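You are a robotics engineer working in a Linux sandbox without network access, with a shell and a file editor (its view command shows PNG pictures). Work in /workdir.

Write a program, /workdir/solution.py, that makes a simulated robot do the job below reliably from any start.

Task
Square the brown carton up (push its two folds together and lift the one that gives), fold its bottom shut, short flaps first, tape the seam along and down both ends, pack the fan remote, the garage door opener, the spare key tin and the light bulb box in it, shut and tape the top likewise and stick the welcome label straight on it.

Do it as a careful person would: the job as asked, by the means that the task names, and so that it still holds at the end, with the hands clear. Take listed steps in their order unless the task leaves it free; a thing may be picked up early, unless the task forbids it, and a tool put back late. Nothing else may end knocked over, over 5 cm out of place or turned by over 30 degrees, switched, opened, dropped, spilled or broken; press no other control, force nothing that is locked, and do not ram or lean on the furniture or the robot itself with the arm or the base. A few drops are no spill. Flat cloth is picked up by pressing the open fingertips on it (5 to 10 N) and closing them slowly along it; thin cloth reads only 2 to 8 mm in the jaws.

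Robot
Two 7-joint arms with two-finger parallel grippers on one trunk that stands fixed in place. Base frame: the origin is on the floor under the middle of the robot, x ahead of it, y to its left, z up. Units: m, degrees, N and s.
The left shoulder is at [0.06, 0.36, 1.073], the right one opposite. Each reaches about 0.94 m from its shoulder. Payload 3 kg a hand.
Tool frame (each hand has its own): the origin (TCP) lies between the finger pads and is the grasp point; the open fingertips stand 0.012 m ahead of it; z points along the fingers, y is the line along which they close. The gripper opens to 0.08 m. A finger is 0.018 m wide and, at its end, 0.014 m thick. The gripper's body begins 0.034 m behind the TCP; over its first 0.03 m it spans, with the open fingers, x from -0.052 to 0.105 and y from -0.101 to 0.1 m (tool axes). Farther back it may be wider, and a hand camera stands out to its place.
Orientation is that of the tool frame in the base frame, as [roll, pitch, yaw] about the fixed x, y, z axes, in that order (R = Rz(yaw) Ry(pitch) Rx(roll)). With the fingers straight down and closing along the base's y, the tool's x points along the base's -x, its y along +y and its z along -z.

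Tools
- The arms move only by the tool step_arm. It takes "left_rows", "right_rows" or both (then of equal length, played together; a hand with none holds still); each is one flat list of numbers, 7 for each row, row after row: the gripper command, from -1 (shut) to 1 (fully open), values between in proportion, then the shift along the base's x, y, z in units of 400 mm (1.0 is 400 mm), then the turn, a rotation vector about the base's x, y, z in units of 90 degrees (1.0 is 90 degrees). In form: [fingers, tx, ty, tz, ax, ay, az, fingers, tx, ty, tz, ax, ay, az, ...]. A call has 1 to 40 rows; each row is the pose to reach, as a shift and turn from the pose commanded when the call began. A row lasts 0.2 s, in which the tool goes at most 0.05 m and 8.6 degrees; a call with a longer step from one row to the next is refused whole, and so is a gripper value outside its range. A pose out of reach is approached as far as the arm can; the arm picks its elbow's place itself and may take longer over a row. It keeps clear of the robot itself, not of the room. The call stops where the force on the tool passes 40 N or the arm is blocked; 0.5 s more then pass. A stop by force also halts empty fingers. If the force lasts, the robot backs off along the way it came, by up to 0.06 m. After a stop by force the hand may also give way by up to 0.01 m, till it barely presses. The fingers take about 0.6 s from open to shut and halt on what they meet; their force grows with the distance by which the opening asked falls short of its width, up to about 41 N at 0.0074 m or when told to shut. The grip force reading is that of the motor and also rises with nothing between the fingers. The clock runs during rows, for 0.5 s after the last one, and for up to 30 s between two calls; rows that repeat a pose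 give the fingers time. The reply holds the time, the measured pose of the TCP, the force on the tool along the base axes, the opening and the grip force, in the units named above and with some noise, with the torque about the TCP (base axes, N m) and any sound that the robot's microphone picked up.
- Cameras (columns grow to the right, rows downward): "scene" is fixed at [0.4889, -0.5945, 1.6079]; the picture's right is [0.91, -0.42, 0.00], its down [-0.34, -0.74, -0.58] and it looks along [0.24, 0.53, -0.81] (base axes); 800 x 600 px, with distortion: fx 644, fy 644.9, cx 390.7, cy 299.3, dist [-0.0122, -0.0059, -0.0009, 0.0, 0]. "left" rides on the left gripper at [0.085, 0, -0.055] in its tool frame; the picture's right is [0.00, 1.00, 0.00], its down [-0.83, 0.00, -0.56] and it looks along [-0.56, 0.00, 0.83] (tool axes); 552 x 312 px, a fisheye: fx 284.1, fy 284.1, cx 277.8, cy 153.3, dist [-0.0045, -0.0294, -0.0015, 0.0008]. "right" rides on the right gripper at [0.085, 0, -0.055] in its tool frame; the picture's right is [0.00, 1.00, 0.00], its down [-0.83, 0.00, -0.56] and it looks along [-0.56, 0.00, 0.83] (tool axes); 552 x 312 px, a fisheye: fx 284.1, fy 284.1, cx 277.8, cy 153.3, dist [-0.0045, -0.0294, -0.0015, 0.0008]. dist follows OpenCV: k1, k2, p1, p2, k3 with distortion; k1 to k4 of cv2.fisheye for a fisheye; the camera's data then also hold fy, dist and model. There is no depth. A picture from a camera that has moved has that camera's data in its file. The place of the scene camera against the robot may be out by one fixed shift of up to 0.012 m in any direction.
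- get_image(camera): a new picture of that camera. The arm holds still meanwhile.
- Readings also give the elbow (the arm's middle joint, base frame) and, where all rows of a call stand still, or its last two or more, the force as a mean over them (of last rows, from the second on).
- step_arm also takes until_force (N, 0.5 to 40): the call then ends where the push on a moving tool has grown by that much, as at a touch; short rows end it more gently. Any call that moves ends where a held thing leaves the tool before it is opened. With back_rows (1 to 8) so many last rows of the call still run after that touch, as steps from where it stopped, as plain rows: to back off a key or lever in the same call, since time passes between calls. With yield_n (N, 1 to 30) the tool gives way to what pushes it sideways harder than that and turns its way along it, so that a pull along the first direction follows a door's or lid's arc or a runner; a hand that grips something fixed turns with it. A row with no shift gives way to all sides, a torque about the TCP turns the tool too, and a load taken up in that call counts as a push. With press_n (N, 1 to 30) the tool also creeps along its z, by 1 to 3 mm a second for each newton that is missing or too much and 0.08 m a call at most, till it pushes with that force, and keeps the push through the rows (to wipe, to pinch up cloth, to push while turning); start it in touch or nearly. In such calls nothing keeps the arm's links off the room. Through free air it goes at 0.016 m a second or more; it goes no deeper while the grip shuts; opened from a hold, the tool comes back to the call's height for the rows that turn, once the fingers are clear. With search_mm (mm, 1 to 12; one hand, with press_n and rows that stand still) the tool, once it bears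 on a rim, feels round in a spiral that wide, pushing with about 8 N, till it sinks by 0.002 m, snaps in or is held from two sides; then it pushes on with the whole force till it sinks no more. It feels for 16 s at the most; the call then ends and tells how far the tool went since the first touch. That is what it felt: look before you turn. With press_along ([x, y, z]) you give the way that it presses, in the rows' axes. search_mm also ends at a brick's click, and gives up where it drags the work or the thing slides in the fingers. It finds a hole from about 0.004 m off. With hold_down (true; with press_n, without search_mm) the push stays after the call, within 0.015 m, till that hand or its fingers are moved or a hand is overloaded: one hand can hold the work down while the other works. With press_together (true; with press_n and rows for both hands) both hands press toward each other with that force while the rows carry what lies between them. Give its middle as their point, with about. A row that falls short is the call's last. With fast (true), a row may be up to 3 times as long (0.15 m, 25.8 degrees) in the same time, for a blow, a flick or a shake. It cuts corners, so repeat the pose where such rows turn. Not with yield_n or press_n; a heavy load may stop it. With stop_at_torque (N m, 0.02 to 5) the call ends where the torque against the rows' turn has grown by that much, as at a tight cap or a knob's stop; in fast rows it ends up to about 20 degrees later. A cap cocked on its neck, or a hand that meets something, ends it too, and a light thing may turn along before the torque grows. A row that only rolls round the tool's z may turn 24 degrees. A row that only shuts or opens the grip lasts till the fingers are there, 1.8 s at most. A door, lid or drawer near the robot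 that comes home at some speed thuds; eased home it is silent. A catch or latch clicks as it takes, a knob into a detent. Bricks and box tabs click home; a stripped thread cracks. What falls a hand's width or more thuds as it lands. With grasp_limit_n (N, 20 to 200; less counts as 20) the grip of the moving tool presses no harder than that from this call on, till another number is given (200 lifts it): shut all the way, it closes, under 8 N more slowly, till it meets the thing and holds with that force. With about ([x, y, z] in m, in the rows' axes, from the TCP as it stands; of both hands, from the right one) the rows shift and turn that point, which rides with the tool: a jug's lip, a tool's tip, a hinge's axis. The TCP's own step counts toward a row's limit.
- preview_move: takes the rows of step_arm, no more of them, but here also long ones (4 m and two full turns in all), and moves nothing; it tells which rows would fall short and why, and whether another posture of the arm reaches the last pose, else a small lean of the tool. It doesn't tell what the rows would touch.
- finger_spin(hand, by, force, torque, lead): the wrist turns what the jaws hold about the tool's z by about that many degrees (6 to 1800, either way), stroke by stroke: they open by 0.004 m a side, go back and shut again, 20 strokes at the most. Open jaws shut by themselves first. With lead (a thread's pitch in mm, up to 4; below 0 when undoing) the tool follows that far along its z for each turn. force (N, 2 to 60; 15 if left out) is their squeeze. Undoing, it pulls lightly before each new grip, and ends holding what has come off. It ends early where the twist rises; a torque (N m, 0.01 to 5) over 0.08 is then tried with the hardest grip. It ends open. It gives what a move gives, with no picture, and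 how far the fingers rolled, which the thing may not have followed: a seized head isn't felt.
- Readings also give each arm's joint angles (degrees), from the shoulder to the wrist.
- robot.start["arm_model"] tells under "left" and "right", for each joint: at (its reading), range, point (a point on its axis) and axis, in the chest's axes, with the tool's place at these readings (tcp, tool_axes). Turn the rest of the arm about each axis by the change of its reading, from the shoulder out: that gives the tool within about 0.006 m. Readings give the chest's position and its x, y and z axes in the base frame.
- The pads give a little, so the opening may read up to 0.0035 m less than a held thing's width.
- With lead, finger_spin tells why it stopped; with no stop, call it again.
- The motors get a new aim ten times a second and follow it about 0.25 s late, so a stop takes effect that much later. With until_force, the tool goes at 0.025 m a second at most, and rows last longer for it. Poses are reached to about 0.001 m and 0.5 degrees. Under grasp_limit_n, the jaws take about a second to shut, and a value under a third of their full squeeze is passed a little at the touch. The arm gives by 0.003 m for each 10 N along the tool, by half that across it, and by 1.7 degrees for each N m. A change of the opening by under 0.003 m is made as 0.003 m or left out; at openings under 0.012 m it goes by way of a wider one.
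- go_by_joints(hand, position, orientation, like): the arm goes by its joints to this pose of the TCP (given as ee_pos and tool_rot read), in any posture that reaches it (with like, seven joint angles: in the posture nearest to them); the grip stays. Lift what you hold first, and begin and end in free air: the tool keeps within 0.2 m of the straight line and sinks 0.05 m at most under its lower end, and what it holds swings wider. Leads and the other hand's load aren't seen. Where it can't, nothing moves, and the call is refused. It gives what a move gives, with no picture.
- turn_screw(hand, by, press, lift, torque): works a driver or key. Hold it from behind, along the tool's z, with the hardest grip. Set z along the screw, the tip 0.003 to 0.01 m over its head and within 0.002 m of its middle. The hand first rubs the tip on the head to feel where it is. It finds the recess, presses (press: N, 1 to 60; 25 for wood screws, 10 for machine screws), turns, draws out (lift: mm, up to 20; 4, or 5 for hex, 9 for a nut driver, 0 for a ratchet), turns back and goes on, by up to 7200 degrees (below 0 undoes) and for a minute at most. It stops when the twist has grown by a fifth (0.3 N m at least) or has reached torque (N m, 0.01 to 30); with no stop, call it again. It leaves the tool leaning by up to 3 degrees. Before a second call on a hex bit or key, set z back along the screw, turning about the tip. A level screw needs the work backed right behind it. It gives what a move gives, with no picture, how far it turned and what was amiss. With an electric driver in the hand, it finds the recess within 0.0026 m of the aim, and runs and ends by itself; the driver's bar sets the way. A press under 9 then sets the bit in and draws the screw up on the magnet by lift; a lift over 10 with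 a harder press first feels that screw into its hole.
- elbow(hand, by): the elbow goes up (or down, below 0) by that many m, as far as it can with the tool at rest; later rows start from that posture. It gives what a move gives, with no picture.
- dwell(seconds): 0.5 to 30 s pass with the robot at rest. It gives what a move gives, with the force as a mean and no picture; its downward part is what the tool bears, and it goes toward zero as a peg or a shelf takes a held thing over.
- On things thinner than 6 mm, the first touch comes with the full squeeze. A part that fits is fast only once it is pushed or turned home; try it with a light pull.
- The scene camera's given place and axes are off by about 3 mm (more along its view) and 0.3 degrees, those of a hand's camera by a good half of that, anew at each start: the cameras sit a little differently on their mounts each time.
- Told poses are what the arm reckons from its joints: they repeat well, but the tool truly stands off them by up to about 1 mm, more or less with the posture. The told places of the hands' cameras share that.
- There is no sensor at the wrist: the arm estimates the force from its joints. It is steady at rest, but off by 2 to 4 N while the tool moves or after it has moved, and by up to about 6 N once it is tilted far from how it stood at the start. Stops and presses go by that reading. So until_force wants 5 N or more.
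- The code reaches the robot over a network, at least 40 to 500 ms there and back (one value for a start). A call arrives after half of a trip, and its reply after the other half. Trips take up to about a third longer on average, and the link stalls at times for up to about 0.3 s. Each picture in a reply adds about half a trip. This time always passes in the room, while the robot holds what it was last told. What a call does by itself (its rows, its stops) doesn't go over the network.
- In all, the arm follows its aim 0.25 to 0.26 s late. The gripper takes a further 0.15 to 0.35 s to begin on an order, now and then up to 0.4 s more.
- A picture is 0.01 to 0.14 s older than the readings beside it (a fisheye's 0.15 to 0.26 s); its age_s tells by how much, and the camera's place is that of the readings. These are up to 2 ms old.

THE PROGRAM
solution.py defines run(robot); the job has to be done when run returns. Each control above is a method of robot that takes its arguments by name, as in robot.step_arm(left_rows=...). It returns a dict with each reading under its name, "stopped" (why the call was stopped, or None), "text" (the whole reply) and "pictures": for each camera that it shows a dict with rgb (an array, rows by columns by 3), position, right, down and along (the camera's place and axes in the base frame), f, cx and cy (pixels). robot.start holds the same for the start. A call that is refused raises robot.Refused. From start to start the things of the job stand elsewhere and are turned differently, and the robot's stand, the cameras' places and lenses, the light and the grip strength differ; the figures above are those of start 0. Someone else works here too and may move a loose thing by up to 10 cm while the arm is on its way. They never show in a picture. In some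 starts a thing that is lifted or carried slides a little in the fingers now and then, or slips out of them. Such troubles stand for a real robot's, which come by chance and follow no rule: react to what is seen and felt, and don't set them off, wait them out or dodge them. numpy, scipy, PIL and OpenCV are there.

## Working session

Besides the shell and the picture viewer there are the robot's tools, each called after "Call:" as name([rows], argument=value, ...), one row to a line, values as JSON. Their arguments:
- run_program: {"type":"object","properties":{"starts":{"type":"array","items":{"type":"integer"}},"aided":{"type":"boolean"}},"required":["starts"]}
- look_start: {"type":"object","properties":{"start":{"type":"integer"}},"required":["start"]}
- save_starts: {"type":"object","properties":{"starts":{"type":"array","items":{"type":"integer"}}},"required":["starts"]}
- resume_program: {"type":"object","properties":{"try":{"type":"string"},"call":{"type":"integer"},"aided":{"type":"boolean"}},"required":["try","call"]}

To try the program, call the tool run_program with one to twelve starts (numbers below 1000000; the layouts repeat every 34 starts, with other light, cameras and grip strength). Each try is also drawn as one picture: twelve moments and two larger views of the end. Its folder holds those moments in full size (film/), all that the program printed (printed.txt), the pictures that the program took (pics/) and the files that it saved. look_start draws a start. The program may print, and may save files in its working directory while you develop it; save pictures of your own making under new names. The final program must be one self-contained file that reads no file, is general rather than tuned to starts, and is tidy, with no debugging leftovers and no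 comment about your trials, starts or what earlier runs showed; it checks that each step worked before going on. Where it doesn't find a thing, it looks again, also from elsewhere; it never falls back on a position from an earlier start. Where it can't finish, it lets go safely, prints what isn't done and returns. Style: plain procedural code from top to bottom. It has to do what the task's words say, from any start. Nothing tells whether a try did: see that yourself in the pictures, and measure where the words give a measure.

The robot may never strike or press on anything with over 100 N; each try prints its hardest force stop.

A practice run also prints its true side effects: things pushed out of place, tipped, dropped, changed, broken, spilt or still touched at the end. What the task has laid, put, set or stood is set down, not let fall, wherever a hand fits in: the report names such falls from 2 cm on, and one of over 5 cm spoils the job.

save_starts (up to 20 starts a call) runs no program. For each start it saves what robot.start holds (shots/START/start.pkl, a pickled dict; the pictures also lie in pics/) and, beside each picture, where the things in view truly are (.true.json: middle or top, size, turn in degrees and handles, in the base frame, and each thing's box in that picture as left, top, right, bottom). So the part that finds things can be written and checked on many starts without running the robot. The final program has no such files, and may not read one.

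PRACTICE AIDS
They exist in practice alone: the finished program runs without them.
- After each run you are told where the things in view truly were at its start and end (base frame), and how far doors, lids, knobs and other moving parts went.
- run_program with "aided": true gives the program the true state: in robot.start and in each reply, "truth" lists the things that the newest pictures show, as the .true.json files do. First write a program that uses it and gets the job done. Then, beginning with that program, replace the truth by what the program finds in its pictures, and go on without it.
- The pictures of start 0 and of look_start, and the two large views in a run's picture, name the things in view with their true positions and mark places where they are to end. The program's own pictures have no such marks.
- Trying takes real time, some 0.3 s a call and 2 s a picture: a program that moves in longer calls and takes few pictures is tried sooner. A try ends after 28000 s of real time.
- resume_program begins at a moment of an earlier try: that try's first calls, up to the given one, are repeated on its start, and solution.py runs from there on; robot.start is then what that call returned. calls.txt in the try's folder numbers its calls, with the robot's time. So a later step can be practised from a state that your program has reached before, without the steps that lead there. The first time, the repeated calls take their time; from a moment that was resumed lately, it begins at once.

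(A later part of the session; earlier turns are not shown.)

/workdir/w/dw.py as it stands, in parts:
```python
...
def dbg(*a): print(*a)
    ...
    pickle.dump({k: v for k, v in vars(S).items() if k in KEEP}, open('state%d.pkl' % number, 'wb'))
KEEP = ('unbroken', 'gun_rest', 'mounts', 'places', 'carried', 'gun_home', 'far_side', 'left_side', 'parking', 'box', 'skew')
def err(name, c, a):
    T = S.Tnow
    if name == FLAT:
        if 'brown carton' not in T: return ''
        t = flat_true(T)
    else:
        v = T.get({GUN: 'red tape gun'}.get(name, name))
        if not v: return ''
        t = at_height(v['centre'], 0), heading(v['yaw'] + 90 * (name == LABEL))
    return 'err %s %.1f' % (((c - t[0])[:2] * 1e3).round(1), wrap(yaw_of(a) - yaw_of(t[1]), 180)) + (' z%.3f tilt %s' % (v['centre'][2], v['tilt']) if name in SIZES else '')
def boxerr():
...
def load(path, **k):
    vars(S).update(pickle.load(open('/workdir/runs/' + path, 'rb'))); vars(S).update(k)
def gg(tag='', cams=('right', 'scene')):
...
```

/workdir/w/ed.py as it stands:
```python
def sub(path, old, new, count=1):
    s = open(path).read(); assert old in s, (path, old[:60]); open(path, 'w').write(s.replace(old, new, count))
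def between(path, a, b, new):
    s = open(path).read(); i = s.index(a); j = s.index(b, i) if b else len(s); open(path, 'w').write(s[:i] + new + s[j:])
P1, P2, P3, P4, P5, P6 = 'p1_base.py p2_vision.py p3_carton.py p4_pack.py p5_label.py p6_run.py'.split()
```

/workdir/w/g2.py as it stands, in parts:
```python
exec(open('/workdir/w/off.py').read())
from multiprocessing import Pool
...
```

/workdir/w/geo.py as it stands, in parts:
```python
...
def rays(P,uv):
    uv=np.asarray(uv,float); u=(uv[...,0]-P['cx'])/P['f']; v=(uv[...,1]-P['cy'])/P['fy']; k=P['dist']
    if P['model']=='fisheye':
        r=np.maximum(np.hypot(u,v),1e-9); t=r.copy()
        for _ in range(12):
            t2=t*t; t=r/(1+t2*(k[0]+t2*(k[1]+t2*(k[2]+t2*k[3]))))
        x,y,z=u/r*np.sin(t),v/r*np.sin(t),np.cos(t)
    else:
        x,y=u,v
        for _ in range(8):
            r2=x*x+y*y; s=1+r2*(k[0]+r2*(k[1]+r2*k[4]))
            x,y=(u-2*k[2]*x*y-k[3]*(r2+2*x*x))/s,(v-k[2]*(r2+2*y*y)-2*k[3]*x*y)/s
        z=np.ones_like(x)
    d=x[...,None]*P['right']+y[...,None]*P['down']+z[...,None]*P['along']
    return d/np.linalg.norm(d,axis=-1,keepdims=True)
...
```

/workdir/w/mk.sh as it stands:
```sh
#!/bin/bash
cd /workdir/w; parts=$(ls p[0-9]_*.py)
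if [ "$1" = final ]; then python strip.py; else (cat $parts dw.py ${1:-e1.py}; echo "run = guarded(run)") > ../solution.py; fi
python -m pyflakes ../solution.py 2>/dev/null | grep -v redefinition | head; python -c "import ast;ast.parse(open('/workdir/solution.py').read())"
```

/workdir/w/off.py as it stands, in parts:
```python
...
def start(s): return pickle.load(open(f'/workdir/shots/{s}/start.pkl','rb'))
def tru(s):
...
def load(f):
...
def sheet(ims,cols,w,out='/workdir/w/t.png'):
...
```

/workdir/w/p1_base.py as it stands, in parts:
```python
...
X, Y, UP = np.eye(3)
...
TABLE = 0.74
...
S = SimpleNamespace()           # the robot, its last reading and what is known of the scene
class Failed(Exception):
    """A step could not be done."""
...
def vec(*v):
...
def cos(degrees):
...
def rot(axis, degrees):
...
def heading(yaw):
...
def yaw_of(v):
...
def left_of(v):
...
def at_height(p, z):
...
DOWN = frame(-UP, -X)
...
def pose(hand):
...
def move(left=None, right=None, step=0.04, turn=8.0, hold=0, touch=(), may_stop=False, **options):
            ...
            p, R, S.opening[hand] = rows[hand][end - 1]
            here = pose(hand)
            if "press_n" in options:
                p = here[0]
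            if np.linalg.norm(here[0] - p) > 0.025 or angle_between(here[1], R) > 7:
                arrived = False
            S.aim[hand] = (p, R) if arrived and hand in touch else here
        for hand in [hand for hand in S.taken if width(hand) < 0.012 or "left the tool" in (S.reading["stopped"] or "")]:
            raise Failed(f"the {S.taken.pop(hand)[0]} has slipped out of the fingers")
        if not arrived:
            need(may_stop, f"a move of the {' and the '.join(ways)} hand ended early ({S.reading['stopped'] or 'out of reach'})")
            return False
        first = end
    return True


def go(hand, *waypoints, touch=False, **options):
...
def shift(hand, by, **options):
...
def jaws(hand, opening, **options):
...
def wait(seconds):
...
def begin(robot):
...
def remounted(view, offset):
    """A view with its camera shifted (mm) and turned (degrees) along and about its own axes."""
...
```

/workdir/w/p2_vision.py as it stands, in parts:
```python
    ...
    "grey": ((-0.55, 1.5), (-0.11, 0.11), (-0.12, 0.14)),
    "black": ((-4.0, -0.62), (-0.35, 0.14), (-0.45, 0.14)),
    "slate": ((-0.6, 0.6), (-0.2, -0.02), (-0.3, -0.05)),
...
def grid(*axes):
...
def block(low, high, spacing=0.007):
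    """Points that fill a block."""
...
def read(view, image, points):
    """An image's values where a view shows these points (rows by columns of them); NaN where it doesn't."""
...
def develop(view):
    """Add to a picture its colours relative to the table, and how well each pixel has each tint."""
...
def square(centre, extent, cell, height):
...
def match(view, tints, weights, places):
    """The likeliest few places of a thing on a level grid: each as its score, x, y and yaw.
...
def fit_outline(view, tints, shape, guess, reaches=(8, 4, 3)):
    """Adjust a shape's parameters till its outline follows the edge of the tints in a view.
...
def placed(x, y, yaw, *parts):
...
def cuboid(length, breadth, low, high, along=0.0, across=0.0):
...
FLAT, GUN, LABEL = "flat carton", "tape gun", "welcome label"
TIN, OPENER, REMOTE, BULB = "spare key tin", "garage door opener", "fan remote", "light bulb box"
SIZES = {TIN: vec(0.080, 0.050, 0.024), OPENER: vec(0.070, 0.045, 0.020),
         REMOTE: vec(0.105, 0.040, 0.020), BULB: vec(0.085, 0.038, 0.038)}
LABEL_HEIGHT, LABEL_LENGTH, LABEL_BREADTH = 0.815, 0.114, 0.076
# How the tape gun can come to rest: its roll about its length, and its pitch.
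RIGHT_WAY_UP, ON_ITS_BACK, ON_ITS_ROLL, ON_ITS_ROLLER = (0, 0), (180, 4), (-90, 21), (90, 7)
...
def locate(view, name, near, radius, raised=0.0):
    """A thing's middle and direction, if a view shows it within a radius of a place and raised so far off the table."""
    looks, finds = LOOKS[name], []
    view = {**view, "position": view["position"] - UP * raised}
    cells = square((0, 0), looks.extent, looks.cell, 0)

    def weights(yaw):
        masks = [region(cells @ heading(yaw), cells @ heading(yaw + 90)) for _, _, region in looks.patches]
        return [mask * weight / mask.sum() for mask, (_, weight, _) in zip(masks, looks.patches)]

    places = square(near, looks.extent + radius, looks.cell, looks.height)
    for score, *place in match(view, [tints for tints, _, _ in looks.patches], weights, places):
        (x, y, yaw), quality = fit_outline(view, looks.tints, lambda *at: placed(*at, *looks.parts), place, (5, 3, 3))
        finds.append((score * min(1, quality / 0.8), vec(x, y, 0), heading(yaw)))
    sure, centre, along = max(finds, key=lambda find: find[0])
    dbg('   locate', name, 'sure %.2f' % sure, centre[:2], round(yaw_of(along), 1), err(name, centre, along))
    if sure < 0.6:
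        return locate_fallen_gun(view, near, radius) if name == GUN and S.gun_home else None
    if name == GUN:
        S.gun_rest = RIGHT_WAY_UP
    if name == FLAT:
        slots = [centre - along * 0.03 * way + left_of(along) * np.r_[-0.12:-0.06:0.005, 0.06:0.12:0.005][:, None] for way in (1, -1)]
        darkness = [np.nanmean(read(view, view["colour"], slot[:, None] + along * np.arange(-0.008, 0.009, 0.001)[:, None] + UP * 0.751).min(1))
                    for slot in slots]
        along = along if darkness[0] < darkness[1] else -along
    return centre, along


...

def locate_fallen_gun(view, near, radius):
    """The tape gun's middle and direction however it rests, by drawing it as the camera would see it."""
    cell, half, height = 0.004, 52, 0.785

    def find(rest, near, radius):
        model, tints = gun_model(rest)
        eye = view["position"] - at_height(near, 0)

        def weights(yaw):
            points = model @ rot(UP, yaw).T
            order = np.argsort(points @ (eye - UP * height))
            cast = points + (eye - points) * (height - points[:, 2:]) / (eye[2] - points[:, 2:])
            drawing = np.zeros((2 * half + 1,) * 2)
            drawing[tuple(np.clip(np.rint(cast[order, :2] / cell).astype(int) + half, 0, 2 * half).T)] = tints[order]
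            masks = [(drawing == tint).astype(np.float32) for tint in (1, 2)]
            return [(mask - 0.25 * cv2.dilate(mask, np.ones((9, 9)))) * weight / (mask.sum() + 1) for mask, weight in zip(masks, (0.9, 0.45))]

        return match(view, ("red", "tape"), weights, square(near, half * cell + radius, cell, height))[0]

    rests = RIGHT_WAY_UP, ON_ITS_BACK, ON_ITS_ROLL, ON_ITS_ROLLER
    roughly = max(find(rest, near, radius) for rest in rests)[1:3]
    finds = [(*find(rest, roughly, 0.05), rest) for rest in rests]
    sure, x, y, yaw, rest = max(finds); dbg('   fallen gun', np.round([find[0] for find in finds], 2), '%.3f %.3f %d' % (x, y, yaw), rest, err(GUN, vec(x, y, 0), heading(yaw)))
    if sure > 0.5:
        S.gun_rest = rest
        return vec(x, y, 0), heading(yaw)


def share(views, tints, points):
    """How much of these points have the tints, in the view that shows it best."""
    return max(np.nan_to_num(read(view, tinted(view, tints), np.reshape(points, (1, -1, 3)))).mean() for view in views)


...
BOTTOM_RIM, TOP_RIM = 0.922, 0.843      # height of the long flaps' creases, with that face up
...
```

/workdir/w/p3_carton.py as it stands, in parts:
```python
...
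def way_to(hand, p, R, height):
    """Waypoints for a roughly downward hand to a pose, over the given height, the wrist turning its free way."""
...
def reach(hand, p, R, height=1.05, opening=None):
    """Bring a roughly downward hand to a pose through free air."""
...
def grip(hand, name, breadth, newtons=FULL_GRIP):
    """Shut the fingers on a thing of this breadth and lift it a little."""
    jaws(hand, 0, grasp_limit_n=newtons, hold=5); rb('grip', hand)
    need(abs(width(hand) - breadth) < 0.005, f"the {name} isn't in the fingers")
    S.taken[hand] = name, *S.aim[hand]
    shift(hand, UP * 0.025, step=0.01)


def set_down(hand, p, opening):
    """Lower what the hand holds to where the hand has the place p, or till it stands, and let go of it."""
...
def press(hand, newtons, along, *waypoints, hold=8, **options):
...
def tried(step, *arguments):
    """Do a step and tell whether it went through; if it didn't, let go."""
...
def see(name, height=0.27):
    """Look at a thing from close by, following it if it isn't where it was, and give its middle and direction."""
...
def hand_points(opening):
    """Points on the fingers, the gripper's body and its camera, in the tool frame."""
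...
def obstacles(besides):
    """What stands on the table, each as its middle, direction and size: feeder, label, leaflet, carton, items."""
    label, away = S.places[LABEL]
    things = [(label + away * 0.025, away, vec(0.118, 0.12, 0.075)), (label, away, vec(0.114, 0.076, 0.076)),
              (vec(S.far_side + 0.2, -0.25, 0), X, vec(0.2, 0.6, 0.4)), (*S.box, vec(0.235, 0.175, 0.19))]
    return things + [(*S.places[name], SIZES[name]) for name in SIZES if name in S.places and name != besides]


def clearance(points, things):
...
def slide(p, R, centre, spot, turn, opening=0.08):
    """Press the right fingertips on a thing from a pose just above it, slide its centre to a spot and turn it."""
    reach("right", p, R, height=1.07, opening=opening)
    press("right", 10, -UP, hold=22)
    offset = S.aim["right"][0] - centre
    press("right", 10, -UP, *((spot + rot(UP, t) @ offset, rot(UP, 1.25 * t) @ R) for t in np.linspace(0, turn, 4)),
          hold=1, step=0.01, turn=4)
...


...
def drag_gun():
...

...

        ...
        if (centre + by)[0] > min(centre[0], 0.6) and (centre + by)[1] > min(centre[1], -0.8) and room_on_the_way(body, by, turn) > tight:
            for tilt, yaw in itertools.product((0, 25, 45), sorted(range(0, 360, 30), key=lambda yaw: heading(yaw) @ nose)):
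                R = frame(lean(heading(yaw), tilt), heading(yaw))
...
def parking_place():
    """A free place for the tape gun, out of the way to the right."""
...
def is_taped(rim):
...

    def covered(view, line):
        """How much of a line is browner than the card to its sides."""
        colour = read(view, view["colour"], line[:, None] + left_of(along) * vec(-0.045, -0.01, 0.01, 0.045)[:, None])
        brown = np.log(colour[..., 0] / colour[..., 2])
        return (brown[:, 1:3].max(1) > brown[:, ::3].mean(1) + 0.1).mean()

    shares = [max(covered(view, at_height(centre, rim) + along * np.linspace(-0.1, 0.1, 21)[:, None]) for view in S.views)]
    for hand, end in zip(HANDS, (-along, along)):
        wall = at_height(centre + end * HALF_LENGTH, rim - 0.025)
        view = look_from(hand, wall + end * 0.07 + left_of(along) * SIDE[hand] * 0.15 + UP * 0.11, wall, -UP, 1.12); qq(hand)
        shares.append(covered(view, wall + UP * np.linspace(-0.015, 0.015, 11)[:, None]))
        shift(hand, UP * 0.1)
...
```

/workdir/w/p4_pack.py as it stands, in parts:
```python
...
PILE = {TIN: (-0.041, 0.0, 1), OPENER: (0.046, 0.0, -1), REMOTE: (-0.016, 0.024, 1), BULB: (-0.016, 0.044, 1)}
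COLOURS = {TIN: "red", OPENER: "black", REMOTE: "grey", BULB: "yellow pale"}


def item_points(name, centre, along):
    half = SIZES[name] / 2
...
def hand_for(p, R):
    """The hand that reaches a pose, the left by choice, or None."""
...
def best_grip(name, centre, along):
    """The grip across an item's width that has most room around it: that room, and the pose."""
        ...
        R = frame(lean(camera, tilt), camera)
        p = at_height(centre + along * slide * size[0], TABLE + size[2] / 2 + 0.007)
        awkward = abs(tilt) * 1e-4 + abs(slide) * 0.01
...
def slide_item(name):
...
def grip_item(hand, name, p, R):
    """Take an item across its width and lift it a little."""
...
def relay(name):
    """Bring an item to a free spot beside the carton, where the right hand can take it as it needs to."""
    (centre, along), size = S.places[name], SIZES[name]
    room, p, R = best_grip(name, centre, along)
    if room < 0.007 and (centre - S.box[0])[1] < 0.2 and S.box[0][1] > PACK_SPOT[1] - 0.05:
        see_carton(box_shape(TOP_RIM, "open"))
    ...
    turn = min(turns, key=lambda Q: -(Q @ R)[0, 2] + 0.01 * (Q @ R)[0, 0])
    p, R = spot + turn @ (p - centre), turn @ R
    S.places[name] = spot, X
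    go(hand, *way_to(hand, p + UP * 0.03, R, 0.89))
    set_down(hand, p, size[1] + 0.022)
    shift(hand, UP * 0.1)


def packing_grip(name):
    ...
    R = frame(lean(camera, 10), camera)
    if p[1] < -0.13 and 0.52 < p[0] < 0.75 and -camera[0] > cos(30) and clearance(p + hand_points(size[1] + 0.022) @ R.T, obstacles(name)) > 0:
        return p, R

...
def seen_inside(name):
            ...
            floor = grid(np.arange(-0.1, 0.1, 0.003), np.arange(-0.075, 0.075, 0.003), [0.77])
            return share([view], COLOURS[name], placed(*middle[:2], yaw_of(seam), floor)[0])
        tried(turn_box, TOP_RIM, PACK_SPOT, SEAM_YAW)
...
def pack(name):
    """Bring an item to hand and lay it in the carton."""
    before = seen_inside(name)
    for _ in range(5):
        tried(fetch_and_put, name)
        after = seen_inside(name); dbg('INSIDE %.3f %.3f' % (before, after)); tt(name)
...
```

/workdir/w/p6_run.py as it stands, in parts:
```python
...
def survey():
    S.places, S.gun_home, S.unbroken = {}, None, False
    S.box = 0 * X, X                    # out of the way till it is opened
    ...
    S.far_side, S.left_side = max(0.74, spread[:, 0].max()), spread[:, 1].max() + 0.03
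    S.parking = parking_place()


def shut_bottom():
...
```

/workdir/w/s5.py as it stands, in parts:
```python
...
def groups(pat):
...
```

View /workdir/w/t.png

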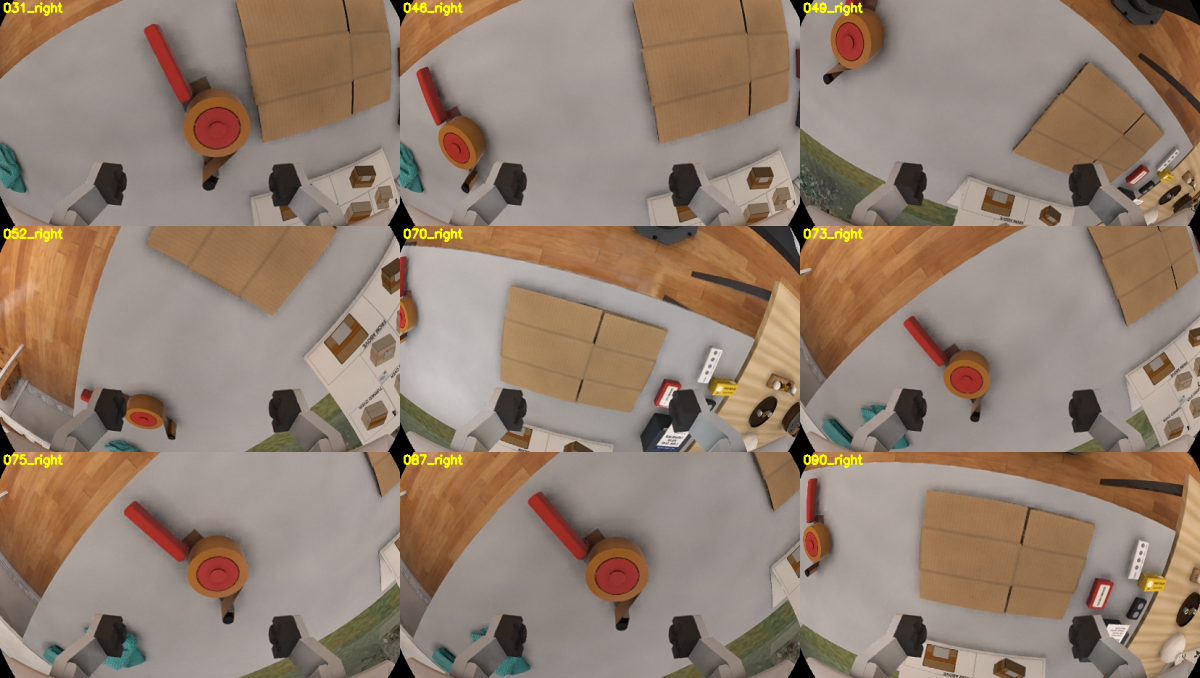

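```bash
cd /workdir/runs; python - <<'E'
def d(f):
    L=[l.split() for l in open(f)]; t=[0]+[float(l[1]) for l in L]
    return [(int(l[0]),l[3][:3] if l[3]!='step_arm' else '',round(t[i+1]-t[i],1)) for i,l in enumerate(L)]
a=d('093_start190/calls.txt'); b=d('094_start190/calls.txt')
print(' '.join(f'{n}:{k}{t}' for n,k,t in a[66:215] if k!='get'))
print()
print(' '.join(f'{n}:{k}{t}' for n,k,t in b[37:140] if k!='get'))
E
```

```text
67:2.8 69:4.0 71:3.3 72:5.2 73:4.6 74:1.7 75:2.6 77:4.7 78:2.8 79:1.5 80:1.6 81:1.1 82:1.2 83:1.2 84:1.1 85:1.4 86:1.2 87:1.5 88:1.2 89:1.2 90:3.9 91:6.8 92:2.5 93:3.2 94:3.3 95:2.8 96:dwe8.5 97:3.4 98:1.0 99:3.9 100:go_1.3 103:1.8 104:go_0.8 107:5.0 108:1.6 109:1.3 110:5.4 111:1.2 112:2.2 113:5.1 114:1.8 115:go_0.8 118:3.1 119:1.5 120:4.2 121:2.1 122:dwe6.6 123:1.8 124:2.1 125:dwe6.6 126:1.8 127:2.3 128:2.8 129:go_0.8 132:6.0 133:3.0 134:1.4 135:6.1 136:1.2 137:1.2 138:2.7 141:go_4.2 142:1.4 143:2.2 144:1.3 145:2.8 146:dwe6.5 147:1.4 148:1.2 149:0.9 150:2.2 151:1.4 152:2.7 153:dwe6.6 154:1.3 155:1.2 156:1.0 157:2.7 158:go_3.3 159:2.2 162:3.6 163:3.6 165:5.5 166:1.3 167:1.8 168:1.4 169:1.1 170:2.4 171:3.8 172:3.7 173:3.0 174:2.7 175:1.2 176:6.1 177:go_0.9 178:2.1 179:1.8 180:4.0 181:1.7 182:1.8 183:2.8 184:3.9 185:1.6 186:1.0 187:1.3 188:4.5 189:2.4 190:6.4 191:8.6 192:1.9 193:4.0 194:2.6 195:2.9 196:2.0 197:1.5 198:1.8 199:1.0 200:5.9 201:3.6 202:2.1 203:1.2 204:1.2 205:4.3 208:3.5 210:1.3 211:3.4 213:1.2 214:3.6 215:5.2

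38:4.1 40:3.3 41:5.2 42:4.5 43:1.8 44:2.7 46:4.7 47:2.7 48:1.6 49:1.6 50:1.1 51:1.2 52:1.2 53:1.1 54:1.2 55:1.6 56:1.1 57:1.2 58:1.2 59:3.9 60:6.8 61:2.6 62:2.7 63:2.8 64:dwe8.5 65:3.4 66:1.0 67:3.3 68:go_1.4 71:1.7 72:go_0.8 75:4.9 76:1.5 77:1.4 78:5.4 79:1.1 80:2.4 81:5.4 82:1.4 83:go_0.8 86:3.0 87:1.6 88:4.4 89:2.2 90:dwe6.5 91:1.8 92:2.1 93:dwe6.6 94:1.7 95:2.6 96:2.9 97:go_0.9 100:6.1 101:3.0 102:1.3 103:6.2 104:1.2 105:1.1 106:2.8 109:go_4.4 110:1.3 111:2.3 112:1.4 113:2.8 114:dwe6.5 115:1.4 116:1.1 117:1.1 118:2.2 119:1.4 120:2.8 121:dwe6.5 122:1.4 123:1.2 124:0.9 125:3.5 126:go_4.0 127:2.0 130:3.8 131:3.6 133:5.3 134:1.6 135:1.7 136:1.6 137:1.2 138:2.3 139:4.0 140:3.7
```

Call:
resume_program(try="093_start190", call=300, aided=true)

```text
start 190: the program ran to its end; ended at 695 s after 0 calls; force stops 1, the hardest at 40 N; side effects: ho keys was dropped, not set down; spare key tin was let fall 6 cm into its place; picture: runs/096_start190/film.png
truly, at the start (base frame, m): brown carton middle [0.665, -0.16, 0.742], turned -90.0 degrees; fan remote middle [0.589, 0.101, 0.75], turned -175.0 degrees; brown carton inside top [0.62, -0.16, 0.823], turned -90.0 degrees; garage door opener middle [0.732, 0.18, 0.75], turned 177.0 degrees; spare key tin middle [0.7, 0.02, 0.752], turned 2.0 degrees; light bulb box middle [0.638, 0.186, 0.759], turned 96.0 degrees; welcome label middle [0.805, 0.08, 0.815], turned -90.0 degrees; brown carton back bottom flap middle [0.574, -0.32, 0.751], turned to 0.0 degrees (shut 90.0, open 0.0); brown carton back wall middle [0.665, -0.32, 0.751], turned to 178.0 degrees (shut 90.0, open 0.0); brown carton right bottom flap middle [0.578, -0.35, 0.745], turned to -0.0 degrees (shut 90.0, open 0.0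); brown carton right wall middle [0.665, -0.35, 0.745], turned to 2.0 degrees (shut 90.0, open 0.0); brown carton front bottom flap middle [0.574, -0.16, 0.742], turned to 0.0 degrees (shut 90.0, open 0.0); brown carton left bottom flap middle [0.578, -0.13, 0.748], turned to 0.0 degrees (shut 90.0, open 0.0); brown carton back top flap middle [0.756, -0.32, 0.751], turned to 0.0 degrees (shut 90.0, open 0.0); brown carton left wall middle [0.665, -0.13, 0.748], turned to 2.0 degrees (shut 90.0, open 0.0); brown carton right top flap middle [0.753, -0.35, 0.745], turned to -0.0 degrees (shut 90.0, open 0.0)
truly, at the end (base frame, m): brown carton middle [0.608, -0.482, 0.792], turned -173.0 degrees; fan remote middle [0.587, 0.108, 0.75], turned -168.0 degrees; brown carton inside top [0.597, -0.401, 0.748], turned -173.0 degrees; garage door opener middle [0.732, 0.18, 0.75], turned 177.0 degrees; spare key tin middle [0.66, 0.08, 0.765], turned -101.0 degrees; light bulb box middle [0.638, 0.186, 0.759], turned 96.0 degrees; welcome label middle [0.805, 0.08, 0.815], turned -90.0 degrees; label feeder middle [0.831, 0.08, 0.777], turned -90.0 degrees; brown carton right top flap middle [0.49, -0.415, 0.88], turned to 1.2 degrees (shut 90.0, open 0.0); brown carton back top flap middle [0.592, -0.32, 0.884], turned to 0.7 degrees (shut 90.0, open 0.0); brown carton front top flap middle [0.608, -0.482, 0.884], turned to 0.5 degrees (shut 90.0, open 0.0); brown carton back wall middle [0.592, -0.319, 0.792], turned to 88.2 degrees (shut 90.0, open 0.0); brown carton left top flap middle [0.711, -0.387, 0.88], turned to 0.0 degrees (shut 90.0, open 0.0); brown carton right wall middle [0.489, -0.415, 0.792], turned to 91.8 degrees (shut 90.0, open 0.0); brown carton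 back bottom flap middle [0.597, -0.36, 0.742], turned to 90.2 degrees (shut 90.0, open 0.0); brown carton left wall middle [0.711, -0.387, 0.792], turned to 91.7 degrees (shut 90.0, open 0.0)
truly, parts that move: brown carton back bottom flap turns from 90 (shut) to 0 (open) degrees: 0 at the start, 0 to 90.3 on the way, 90.2 at the end; brown carton back wall turns from 90 (shut) to 0 (open) degrees: 178 at the start, 45 to 178 on the way, 88.2 at the end; brown carton right bottom flap turns from 90 (shut) to 0 (open) degrees: -0 at the start, -0 to 151.4 on the way, 89.9 at the end; brown carton right wall turns from 90 (shut) to 0 (open) degrees: 2 at the start, 2 to 135 on the way, 91.8 at the end; brown carton front bottom flap turns from 90 (shut) to 0 (open) degrees: 0 at the start, -0.2 to 90.3 on the way, 90.2 at the end; brown carton left bottom flap turns from 90 (shut) to 0 (open) degrees: 0 at the start, 0 to 150.9 on the way, 89.9 at the end; brown carton back top flap turns from 90 (shut) to 0 (open) degrees: 0 at the start, -0.3 to 1.9 on the way, 0.7 at the end; brown carton left wall turns from 90 (shut) to 0 (open) degrees: 2 at the start, 2 to 135 on the way, 91.7 at the end
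he tool's z of: [270.0, -100.0]
chest position: [-0.0001, 0.0001, 1.0729]
chest axes: [[1.0, -0.0001, -0.0001], [0.0001, 1.0, -0.0001], [0.0001, 0.0001, 1.0]]
stops so far: 1, the hardest at 40 N
stopped in row 5 (left hand): the held thing left the tool; the commanded pose is now the measured one
```

```bash
cd /workdir/w
cat > b1.py <<'E'
exec(open('/workdir/w/off.py').read())
ims=[]
for s in (20,21,14,3,9,30):
    V=start(s)['pictures']['scene']; T=tru(s)
    xs=np.arange(.35,1.2,.002); ys=np.arange(.3,-1.0,-.002)
    G=grid(xs[::-1],ys,[TABLE])[:,:,0]
    im=np.nan_to_num(read(V,V['rgb'].astype(np.float32),G)).astype(np.uint8)[...,::-1].copy()
    for x in np.arange(.4,1.2,.1):
        r=int((xs[-1]-x)/.002); cv2.line(im,(0,r),(im.shape[1],r),(0,255,255),1); cv2.putText(im,'%.1f'%x,(0,r),0,.5,(0,0,255),1)
    for y in np.arange(.2,-1,-.2):
        c=int((ys[0]-y)/.002); cv2.line(im,(c,0),(c,im.shape[0]),(0,255,255),1); cv2.putText(im,'%.1f'%y,(c,im.shape[0]-3),0,.5,(0,0,255),1)
    cv2.putText(im,'%d label %s'%(s,T['welcome label']['centre'][:2]),(60,20),0,.6,(255,0,255),2)
    ims.append(im)
sheet(ims,2,650)
E
python b1.py
```

```text
(no output)
```

View /workdir/w/t.png

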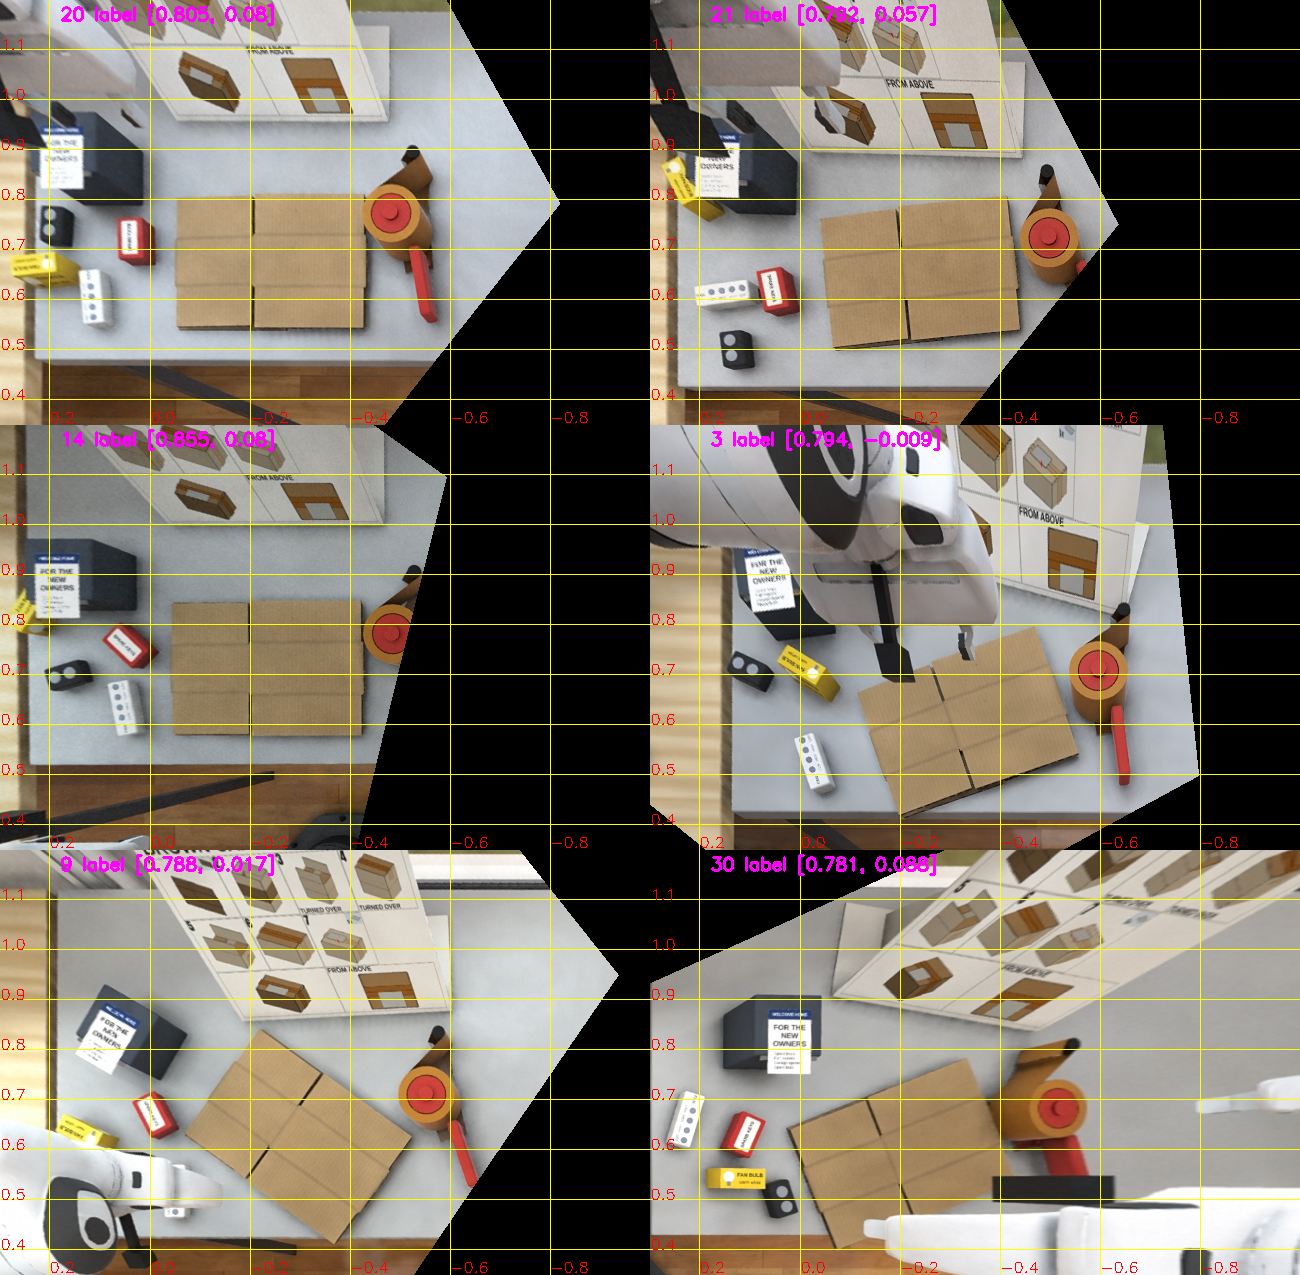

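```bash
cd /workdir/w; cp p2_vision.py old_p2e.txt; cp p3_carton.py old_p3e.txt; cp p4_pack.py old_p4e.txt; cp p1_base.py old_p1e.txt; cp p6_run.py old_p6e.txt
python - <<'E'
from ed import *
# slip: remember where
sub(P1, '''            raise Failed(f"the {S.taken.pop(hand)[0]} has slipped out of the fingers")
''', '''            name = S.taken.pop(hand)[0]
            S.places[name] = at_height(pose(hand)[0], 0), X
            raise Failed(f"the {name} has slipped out of the fingers")
''')
sub(P2, '''    "black": (''', '''    "white": ((0.1, 1.5), (-0.11, 0.11), (-0.12, 0.14)),
    "black": (''')
sub(P2, '''LABEL_HEIGHT, LABEL_LENGTH''', '''COLOURS = {TIN: "red", OPENER: "black", REMOTE: "white", BULB: "yellow pale"}
LABEL_HEIGHT, LABEL_LENGTH''')
sub(P2, '''        return locate_fallen_gun(view, near, radius) if name == GUN and S.gun_home else None
    if name == GUN:
        S.gun_rest = RIGHT_WAY_UP
''', '''        return locate_fallen(view, name, near, radius) if name in S.handled else None
    if name == GUN:
        S.gun_rest = RIGHT_WAY_UP
    if name in SIZES:
        S.sizes[name] = SIZES[name]
''')
between(P2, 'def locate_fallen_gun', 'def share(', '''def match_model(view, tints, model, near, radius):
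    """The likeliest place of a thing, as score, x, y and yaw, by drawing its model as the camera would see it.

    tints tells how much each counts; the model is points and, from 1 on, the number of each one's tint.
    """
    (body, numbers), cell = model, 0.004
    half, height = round((1.2 * np.abs(body[:, :2]).max() + 0.035) / cell), body[:, 2].mean()
    eye = view["position"] - at_height(near, 0)

    def weights(yaw):
        points = body @ rot(UP, yaw).T
        order = np.argsort(points @ (eye - UP * height))
        cast = points + (eye - points) * (height - points[:, 2:]) / (eye[2] - points[:, 2:])
        drawing = np.zeros((2 * half + 1,) * 2)
        drawing[tuple(np.clip(np.rint(cast[order, :2] / cell).astype(int) + half, 0, 2 * half).T)] = numbers[order]
        masks = [(drawing == k + 1).astype(np.float32) for k in range(len(tints))]
        return [(mask - 0.25 * cv2.dilate(mask, np.ones((9, 9)))) * weight / (mask.sum() + 1) for mask, weight in zip(masks, tints.values())]

    return match(view, tints, weights, square(near, half * cell + radius, cell, height))[0]


def item_model(size):
    points = block(-size / 2, size / 2, 0.003) + UP * (TABLE + size[2] / 2)
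    return points, np.ones(len(points))


def locate_fallen(view, name, near, radius):
    """The middle and direction of the tape gun or of an item, whichever way up it rests."""
    if name == GUN:
        tints, model, rests = {"red": 0.9, "tape": 0.45}, gun_model, (RIGHT_WAY_UP, ON_ITS_BACK, ON_ITS_ROLL, ON_ITS_ROLLER)
    else:
        tints, model, rests = {COLOURS[name]: 1.35}, item_model, SIZES[name][[[0, 1, 2], [0, 2, 1], [1, 2, 0]]]
    roughly = max(match_model(view, tints, model(rest), near, radius) for rest in rests)[1:3]
    finds = []
    for rest in rests:
        sure, *place = match_model(view, tints, model(rest), roughly, 0.05)
        if name != GUN:
            body = cuboid(*rest[:2], TABLE, TABLE + rest[2])
            place, quality = fit_outline(view, COLOURS[name], lambda *at: placed(*at, body), place, (5, 3, 3))
            sure *= quality
        finds.append((sure, vec(*place[:2], 0), heading(place[2]), rest))
    sure, centre, along, rest = max(finds, key=lambda find: find[0]); dbg('   fallen', name, np.round([find[0] for find in finds], 2), centre[:2], round(yaw_of(along)), rest, err(name, centre, along))
    if sure > 0.53 and name == GUN:
        S.gun_rest = rest
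        return centre, along
    if sure > 0.53 and np.linalg.norm(centre - S.places[GUN][0]) > 0.17:
        S.sizes[name] = rest
        return centre, along


''')
sub(P3, '''    S.taken[hand] = name, *S.aim[hand]
''', '''    S.taken[hand] = name, *S.aim[hand]
''')
sub(P3, '''    things = [(label + away * 0.025, away, vec(0.118, 0.12, 0.075)), (label, away, vec(0.114, 0.076, 0.076)),
              (vec(S.far_side + 0.2, -0.25, 0), X, vec(0.2, 0.6, 0.4)), (*S.box, vec(0.235, 0.175, 0.19))]
    return things + [(*S.places[name], SIZES[name]) for name in SIZES if name in S.places and name != besides]
''', '''    leaflet = max(S.far_side + 0.1, S.places[besides][0][0] + 0.06)
    things = [(label + away * 0.025, away, vec(0.118, 0.12, 0.075)), (label, away, vec(0.114, 0.076, 0.076)),
              (vec(leaflet + 0.1, -0.3, 0), X, vec(0.2, 0.7, 0.4)), (*S.box, vec(0.235, 0.175, 0.19))]
    return things + [(*S.places[name], S.sizes[name]) for name in SIZES if name in S.places and name != besides]
''')
sub(P3, '''    reach("right", p, R, height=1.07, opening=opening)
    press("right", 10, -UP, hold=22)
''', '''    reach("right", p + UP * 0.06, R, height=1.07, opening=opening)
    go("right", (p,), until_force=12, may_stop=True)
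    press("right", 10, -UP, hold=22)
''')
sub(P3, 'itertools.product((0, 25, 45), sorted', 'itertools.product((0, 25, -15, 50), sorted')
sub(P3, '''    shares = [max(covered(view, at_height''', '''    shares = [max(covered(view, at_height''')
sub(P4, '''COLOURS = {TIN: "red", OPENER: "black", REMOTE: "grey", BULB: "yellow pale"}
''', '')
s = open(P4).read().replace('SIZES[name]', 'S.sizes[name]'); open(P4, 'w').write(s)
sub(P4, '''def item_points(''', '''def stands_up(name):
    return S.sizes[name][2] > SIZES[name][2]


def item_points(''')
sub(P4, 'TABLE + size[2] / 2 + 0.007)', 'TABLE + max(0.017, size[2] - 0.005))')
sub(P4, '''    """Bring an item to a free spot beside the carton, where the right hand can take it as it needs to."""''',
'''    """Bring an item to a free spot beside the carton, where the right hand can take it as it needs to.

    If it stands on its side or end, it is set down leaning past its balance, and so lies down.
    """''')
sub(P4, '''    p, R = spot + turn @ (p - centre), turn @ R
    S.places[name] = spot, X
    go(hand, *way_to(hand, p + UP * 0.03, R, 0.89))
    set_down(hand, p, size[1] + 0.022)
    shift(hand, UP * 0.1)
''', '''    foot, tilt = at_height(spot + Y * size[1] / 2, TABLE), rot(X, -33 * stands_up(name))
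    over_feeder = clearance(np.linspace(centre, spot, 20) + UP * TABLE, obstacles(name)[:2]) < 0.12
    high = p[2] + (0.1 if over_feeder else 0.06)
    p, R = foot + tilt @ (spot + turn @ (p - centre) - foot), tilt @ turn @ R
    S.places[name] = spot, X
    go(hand, *way_to(hand, p + UP * 0.03, R, high))
    set_down(hand, p, size[1] + 0.022)
    shift(hand, tilt @ UP * 0.1)
''')
sub(P4, '''    if p[1] < -0.13 and 0.52 < p[0] < 0.75 and -camera[0] > cos(30) and clearance(p + hand_points(size[1] + 0.022) @ R.T, obstacles(name)) > 0:
''', '''    at_hand = p[1] < -0.13 and 0.52 < p[0] < 0.75 and -camera[0] > cos(30) and not stands_up(name)
    if at_hand and clearance(p + hand_points(size[1] + 0.022) @ R.T, obstacles(name)) > 0:
''')
sub(P4, 'return share([view], COLOURS[name], placed', 'return share([view], "grey" if name == REMOTE else COLOURS[name], placed')
sub(P4, '''    for _ in range(5):
        tried(fetch_and_put''', '''    for _ in range(8):
        tried(fetch_and_put''')
sub(P6, 'S.places, S.gun_home, S.unbroken = {}, None, False', 'S.places, S.sizes, S.handled, S.gun_home, S.unbroken = {}, {}, (), None, False')
sub(P6, '''    S.parking = parking_place()
''', '''    S.parking = parking_place()
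    S.handled = GUN, *PILE              # from here on these may have fallen over
''')
sub('dw.py', "KEEP = (", "KEEP = ('sizes', 'handled', ")
sub('dw.py', "    vars(S).update(pickle.load", "    S.sizes, S.handled, S.unbroken, S.gun_rest = dict(SIZES), (GUN, *PILE), False, RIGHT_WAY_UP\n    vars(S).update(pickle.load")
sub('dw.py', "if name in SIZES else '')", "if name in (*SIZES, GUN) else '')")
E
grep -n "garage door opener isn't" -B8 -A12 ../runs/094_start191/printed.txt | grep -v '^\S*\s*$' | cut -c1-170 | grep -E "locate|grip|FAILED"
```

```text
326-   locate garage door opener sure 0.97 [ 0.5655 -0.0966] -175.2 err [ 0.5 -0.6] -0.2 z0.750 tilt 0
328-   locate garage door opener sure 0.96 [ 0.5647 -0.0963] -175.0 err [-0.3 -0.3] 0.0 z0.750 tilt 0
329-grip t973 |l [0.564, -0.096, 0.757] F[-0.1, -1.1, -0.4] w0.0
331:FAILED Failed("the garage door opener isn't in the fingers") ['fetch_and_put:1489', 'relay:1449', 'grip_item:1435', 'grip:640', 'need:29']
342-   locate garage door opener sure 0.96 [ 0.5935 -0.0046] -173.8 err [-0.5 -0.6] 0.2 z0.750 tilt 0
```

```bash
cd /workdir/w; cat > s13.py <<'E'
exec(open('/workdir/w/off.py').read())
import re
for d in sorted(glob.glob('/workdir/runs/09[04]_*')+glob.glob('/workdir/runs/088_*')):
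    L=open(d+'/printed.txt').read().split('\n')
    try: M=pickle.load(open(d+'/state1.pkl','rb'))['mounts']
    except: continue
    top=False
    for i,l in enumerate(L):
        if l.startswith('===== 8'): top=True
        if l.startswith('TAPE'):
            j=max(k for k in range(i) if L[k].startswith('BOX'))
            x,y,yaw=map(float,re.match(r'BOX \[\s*(\S+)\s+(\S+?)\s*\] yaw (\S+)',L[j]).groups())
            pics=[k.split()[1:] for k in L[:j] if k.startswith('  pic')][-2:]
            rim=TOP_RIM if top else BOTTOM_RIM; along=heading(yaw); out=[]
            for n,c in pics:
                V=develop(remounted(load(f'{d}/v{int(n):03d}_{c}.pkl'),M[c]))
                line=vec(x,y,rim)+along*np.linspace(-.1,.1,21)[:,None]
                off=np.arange(-.045,.0451,.003)
                col=read(V,V['colour'],line[:,None]+left_of(along)*off[:,None]); b=np.log(col[...,0]/col[...,2])
                cov=(b>b[:,[0,-1]].mean(1)[:,None]+.1).mean(0)
                out.append(''.join('#' if v>.7 else '+' if v>.3 else '.' for v in cov))
            print(d[14:],int(top),*out)
E
python s13.py
```

```text
088_start126 0 ......+#################+...... .......##################......
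088_start126 1 ......+#################+...... ......+#################.......
088_start50 0 .....+##################....... ........##################.....
088_start50 1 .....+##################....... .......##################......
088_start57 0 ......##################....... .......##################......
088_start57 1 ......##################....... .......##################......
088_start64 0 ......+#################....... .......##################......
088_start64 1 ......##################....... .......#################+......
088_start71 0 ......##################....... .......##################......
088_start71 1 ......##################....... .......##################......
088_start85 0 .....###################....... .......+##################.....
088_start85 0 .....+#################+....... .......###################.....
088_start85 1 .....+#################+....... .......##################......
090_start137 0 ......##################....... ........##################.....
090_start137 1 .....##################........ .......+#################......
090_start141 0 ......##################....... .......##################......
090_start141 1 ......##################....... .......##################......
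090_start142 0 ......##################....... .......##################......
090_start144 0 ......##################....... .......##################......
090_start144 1 ......##################....... .......##################......
090_start145 0 ......##################....... .......##################......
090_start145 1 ......#################+....... .......##################......
090_start146 0 ......##################....... .......##################......
090_start146 1 ......##################....... .......##################......
090_start147 0 ......##################....... .......+#################+.....
090_start147 1 ......##################....... .......##################......
090_start148 0 ......##################....... .......##################......
090_start148 1 ......##################....... .......##################......
090_start149 0 ......##################....... .......##################......
090_start149 1 ......##################....... .......##################......
090_start96 0 ......##################....... .......##################......
090_start96 1 ......##################....... ......+##################......
094_start190 0 ......##################....... .......+#################+.....
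094_start191 0 ......##################....... .......##################......
094_start191 1 ......##################....... .......##################......
```

```bash
cd /workdir/w; python - <<'E'
from ed import *
sub(P3, '''    def covered(view, line):
        """How much of a line is browner than the card to its sides."""''', '''    def covered(view, line, sides):
        """How much of a line is browner than the card further out, on all or on any of its two sides."""''')
sub(P3, 'return (brown[:, 1:3].max(1) > brown[:, ::3].mean(1) + 0.1).mean()', 'return sides(brown[:, 1:3] > brown[:, ::3].mean(1, keepdims=True) + 0.1, axis=1).mean()')
sub(P3, '''    shares = [max(covered(view, at_height(centre, rim) + along * np.linspace(-0.1, 0.1, 21)[:, None]) for view in S.views)]
''', '''    seam = at_height(centre, rim) + along * np.linspace(-0.1, 0.1, 21)[:, None]
    shares = [max(covered(view, seam, np.all) for view in S.views)]
''')
sub(P3, 'np.linspace(-0.015, 0.015, 11)[:, None]))', 'np.linspace(-0.015, 0.015, 11)[:, None], np.any))')
E
cat > e1.py <<'E'
def drop(name, roll, z=.88):
    for _ in range(6):
        see(name)
        room, p, R = best_grip(name, *S.places[name])
        if room > .007 and hand_for(p, R) == 'left': break
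        slide_item(name)
    grip_item('left', name, p, R); S.taken = {}
    reach('left', vec(.6, -.12, .95), DOWN, .95)
    go('left', (vec(.6, -.12, z), rot(X, -roll) @ DOWN), may_stop=True)
    jaws('left', .08); wait(1)
    go('left', (vec(.6, -.05, 1.0), DOWN), may_stop=True)
    S.places[name] = vec(.6, -.12, 0), X
def run(robot):
    begin(robot); load('094_start191/state4.pkl')
    for name, roll in ((TIN, 85), (OPENER, 125), (REMOTE, 125), (BULB, 85)):
        print('=====', name)
        if tried(drop, name, roll, .88 if roll < 100 else .9):
            pack(name)
E
./mk.sh
```

```text
(no output)
```

Call:
resume_program(try="094_start191", call=278, aided=true)

```text
start 191: the program ran to its end; ended at 2266 s after 674 calls; force stops 0; side effects: ho remote was dropped, not set down; fan remote was let fall 18 cm into its place; picture: runs/097_start191/film.png
truly, at the start (base frame, m): brown carton middle [0.638, -0.174, 0.742], turned -84.0 degrees; fan remote middle [0.601, 0.124, 0.75], turned -82.0 degrees; brown carton inside top [0.594, -0.179, 0.823], turned -84.0 degrees; garage door opener middle [0.494, 0.105, 0.75], turned -173.0 degrees; spare key tin middle [0.606, 0.021, 0.752], turned -168.0 degrees; light bulb box middle [0.8, 0.178, 0.759], turned -153.0 degrees; welcome label middle [0.792, 0.057, 0.815], turned -92.0 degrees; brown carton back wall middle [0.654, -0.333, 0.751], turned to 178.0 degrees (shut 90.0, open 0.0); brown carton back bottom flap middle [0.563, -0.342, 0.751], turned to 0.0 degrees (shut 90.0, open 0.0); brown carton right wall middle [0.657, -0.364, 0.745], turned to 2.0 degrees (shut 90.0, open 0.0); brown carton right bottom flap middle [0.57, -0.372, 0.745], turned to -0.0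 degrees (shut 90.0, open 0.0); brown carton back top flap middle [0.745, -0.325, 0.751], turned to 0.0 degrees (shut 90.0, open 0.0); brown carton right top flap middle [0.744, -0.355, 0.745], turned to -0.0 degrees (shut 90.0, open 0.0); brown carton front bottom flap middle [0.547, -0.183, 0.742], turned to 0.0 degrees (shut 90.0, open 0.0); brown carton left wall middle [0.635, -0.144, 0.748], turned to 2.0 degrees (shut 90.0, open 0.0); brown carton left bottom flap middle [0.548, -0.153, 0.748], turned to 0.0 degrees (shut 90.0, open 0.0)
truly, at the end (base frame, m): brown carton middle [0.611, -0.486, 0.792], turned -172.0 degrees; fan remote middle [0.593, -0.295, 0.75], turned 7.0 degrees; brown carton inside top [0.599, -0.405, 0.748], turned -172.0 degrees; garage door opener middle [0.592, -0.361, 0.754], turned 98.0 degrees; spare key tin middle [0.604, -0.442, 0.756], turned 98.0 degrees; light bulb box middle [0.8, 0.178, 0.759], turned -153.0 degrees; welcome label middle [0.792, 0.057, 0.815], turned -92.0 degrees; brown carton front top flap middle [0.611, -0.487, 0.884], turned to -1.4 degrees (shut 90.0, open 0.0); brown carton back top flap middle [0.589, -0.323, 0.884], turned to -1.4 degrees (shut 90.0, open 0.0); brown carton left top flap middle [0.711, -0.389, 0.88], turned to 0.0 degrees (shut 90.0, open 0.0); brown carton right top flap middle [0.49, -0.421, 0.88], turned to 1.2 degrees (shut 90.0, open 0.0); brown carton back wall middle [0.589, -0.324, 0.792], turned to 89.5 degrees (shut 90.0, open 0.0); brown carton left wall middle [0.711, -0.389, 0.792], turned to 90.5 degrees (shut 90.0, open 0.0); brown carton right wall middle [0.489, -0.421, 0.792], turned to 90.5 degrees (shut 90.0, open 0.0); brown carton left bottom flap middle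 [0.67, -0.394, 0.746], turned to 89.9 degrees (shut 90.0, open 0.0); brown carton front bottom flap middle [0.605, -0.446, 0.742], turned to 90.2 degrees (shut 90.0, open 0.0)
truly, parts that move: brown carton back wall turns from 90 (shut) to 0 (open) degrees: 178 at the start, 45 to 178 on the way, 89.5 at the end; brown carton back bottom flap turns from 90 (shut) to 0 (open) degrees: 0 at the start, 0 to 90.4 on the way, 90.2 at the end; brown carton right wall turns from 90 (shut) to 0 (open) degrees: 2 at the start, 2 to 135 on the way, 90.5 at the end; brown carton right bottom flap turns from 90 (shut) to 0 (open) degrees: -0 at the start, -0 to 150.8 on the way, 89.9 at the end; brown carton back top flap turns from 90 (shut) to 0 (open) degrees: 0 at the start, -2.9 to 1.2 on the way, -1.4 at the end; brown carton right top flap turns from 90 (shut) to 0 (open) degrees: -0 at the start, -0 to 1.2 on the way, 1.2 at the end; brown carton front bottom flap turns from 90 (shut) to 0 (open) degrees: 0 at the start, -0.3 to 90.4 on the way, 90.2 at the end; brown carton left wall turns from 90 (shut) to 0 (open) degrees: 2 at the start, 2 to 135 on the way, 90.5 at the end
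yaw': 7.0, 'tilt': 180, 'foot_top_z': [0.74, 0.76]}
FAILED Failed("the fan remote isn't in the carton") ['run:1817', 'pack:1556']
 t2265 |l [0.46, -0.178, 1.192] F[0.1, 0.2, -1.7] w0.0797 |r [0.616, -0.406, 1.03] F[-2.5, 0.3, 1.4] w0.0796
  q [40, 10, 14, 94, -1, 60, -4] [1, 23, -6, 91, 0, 96, -5]
```

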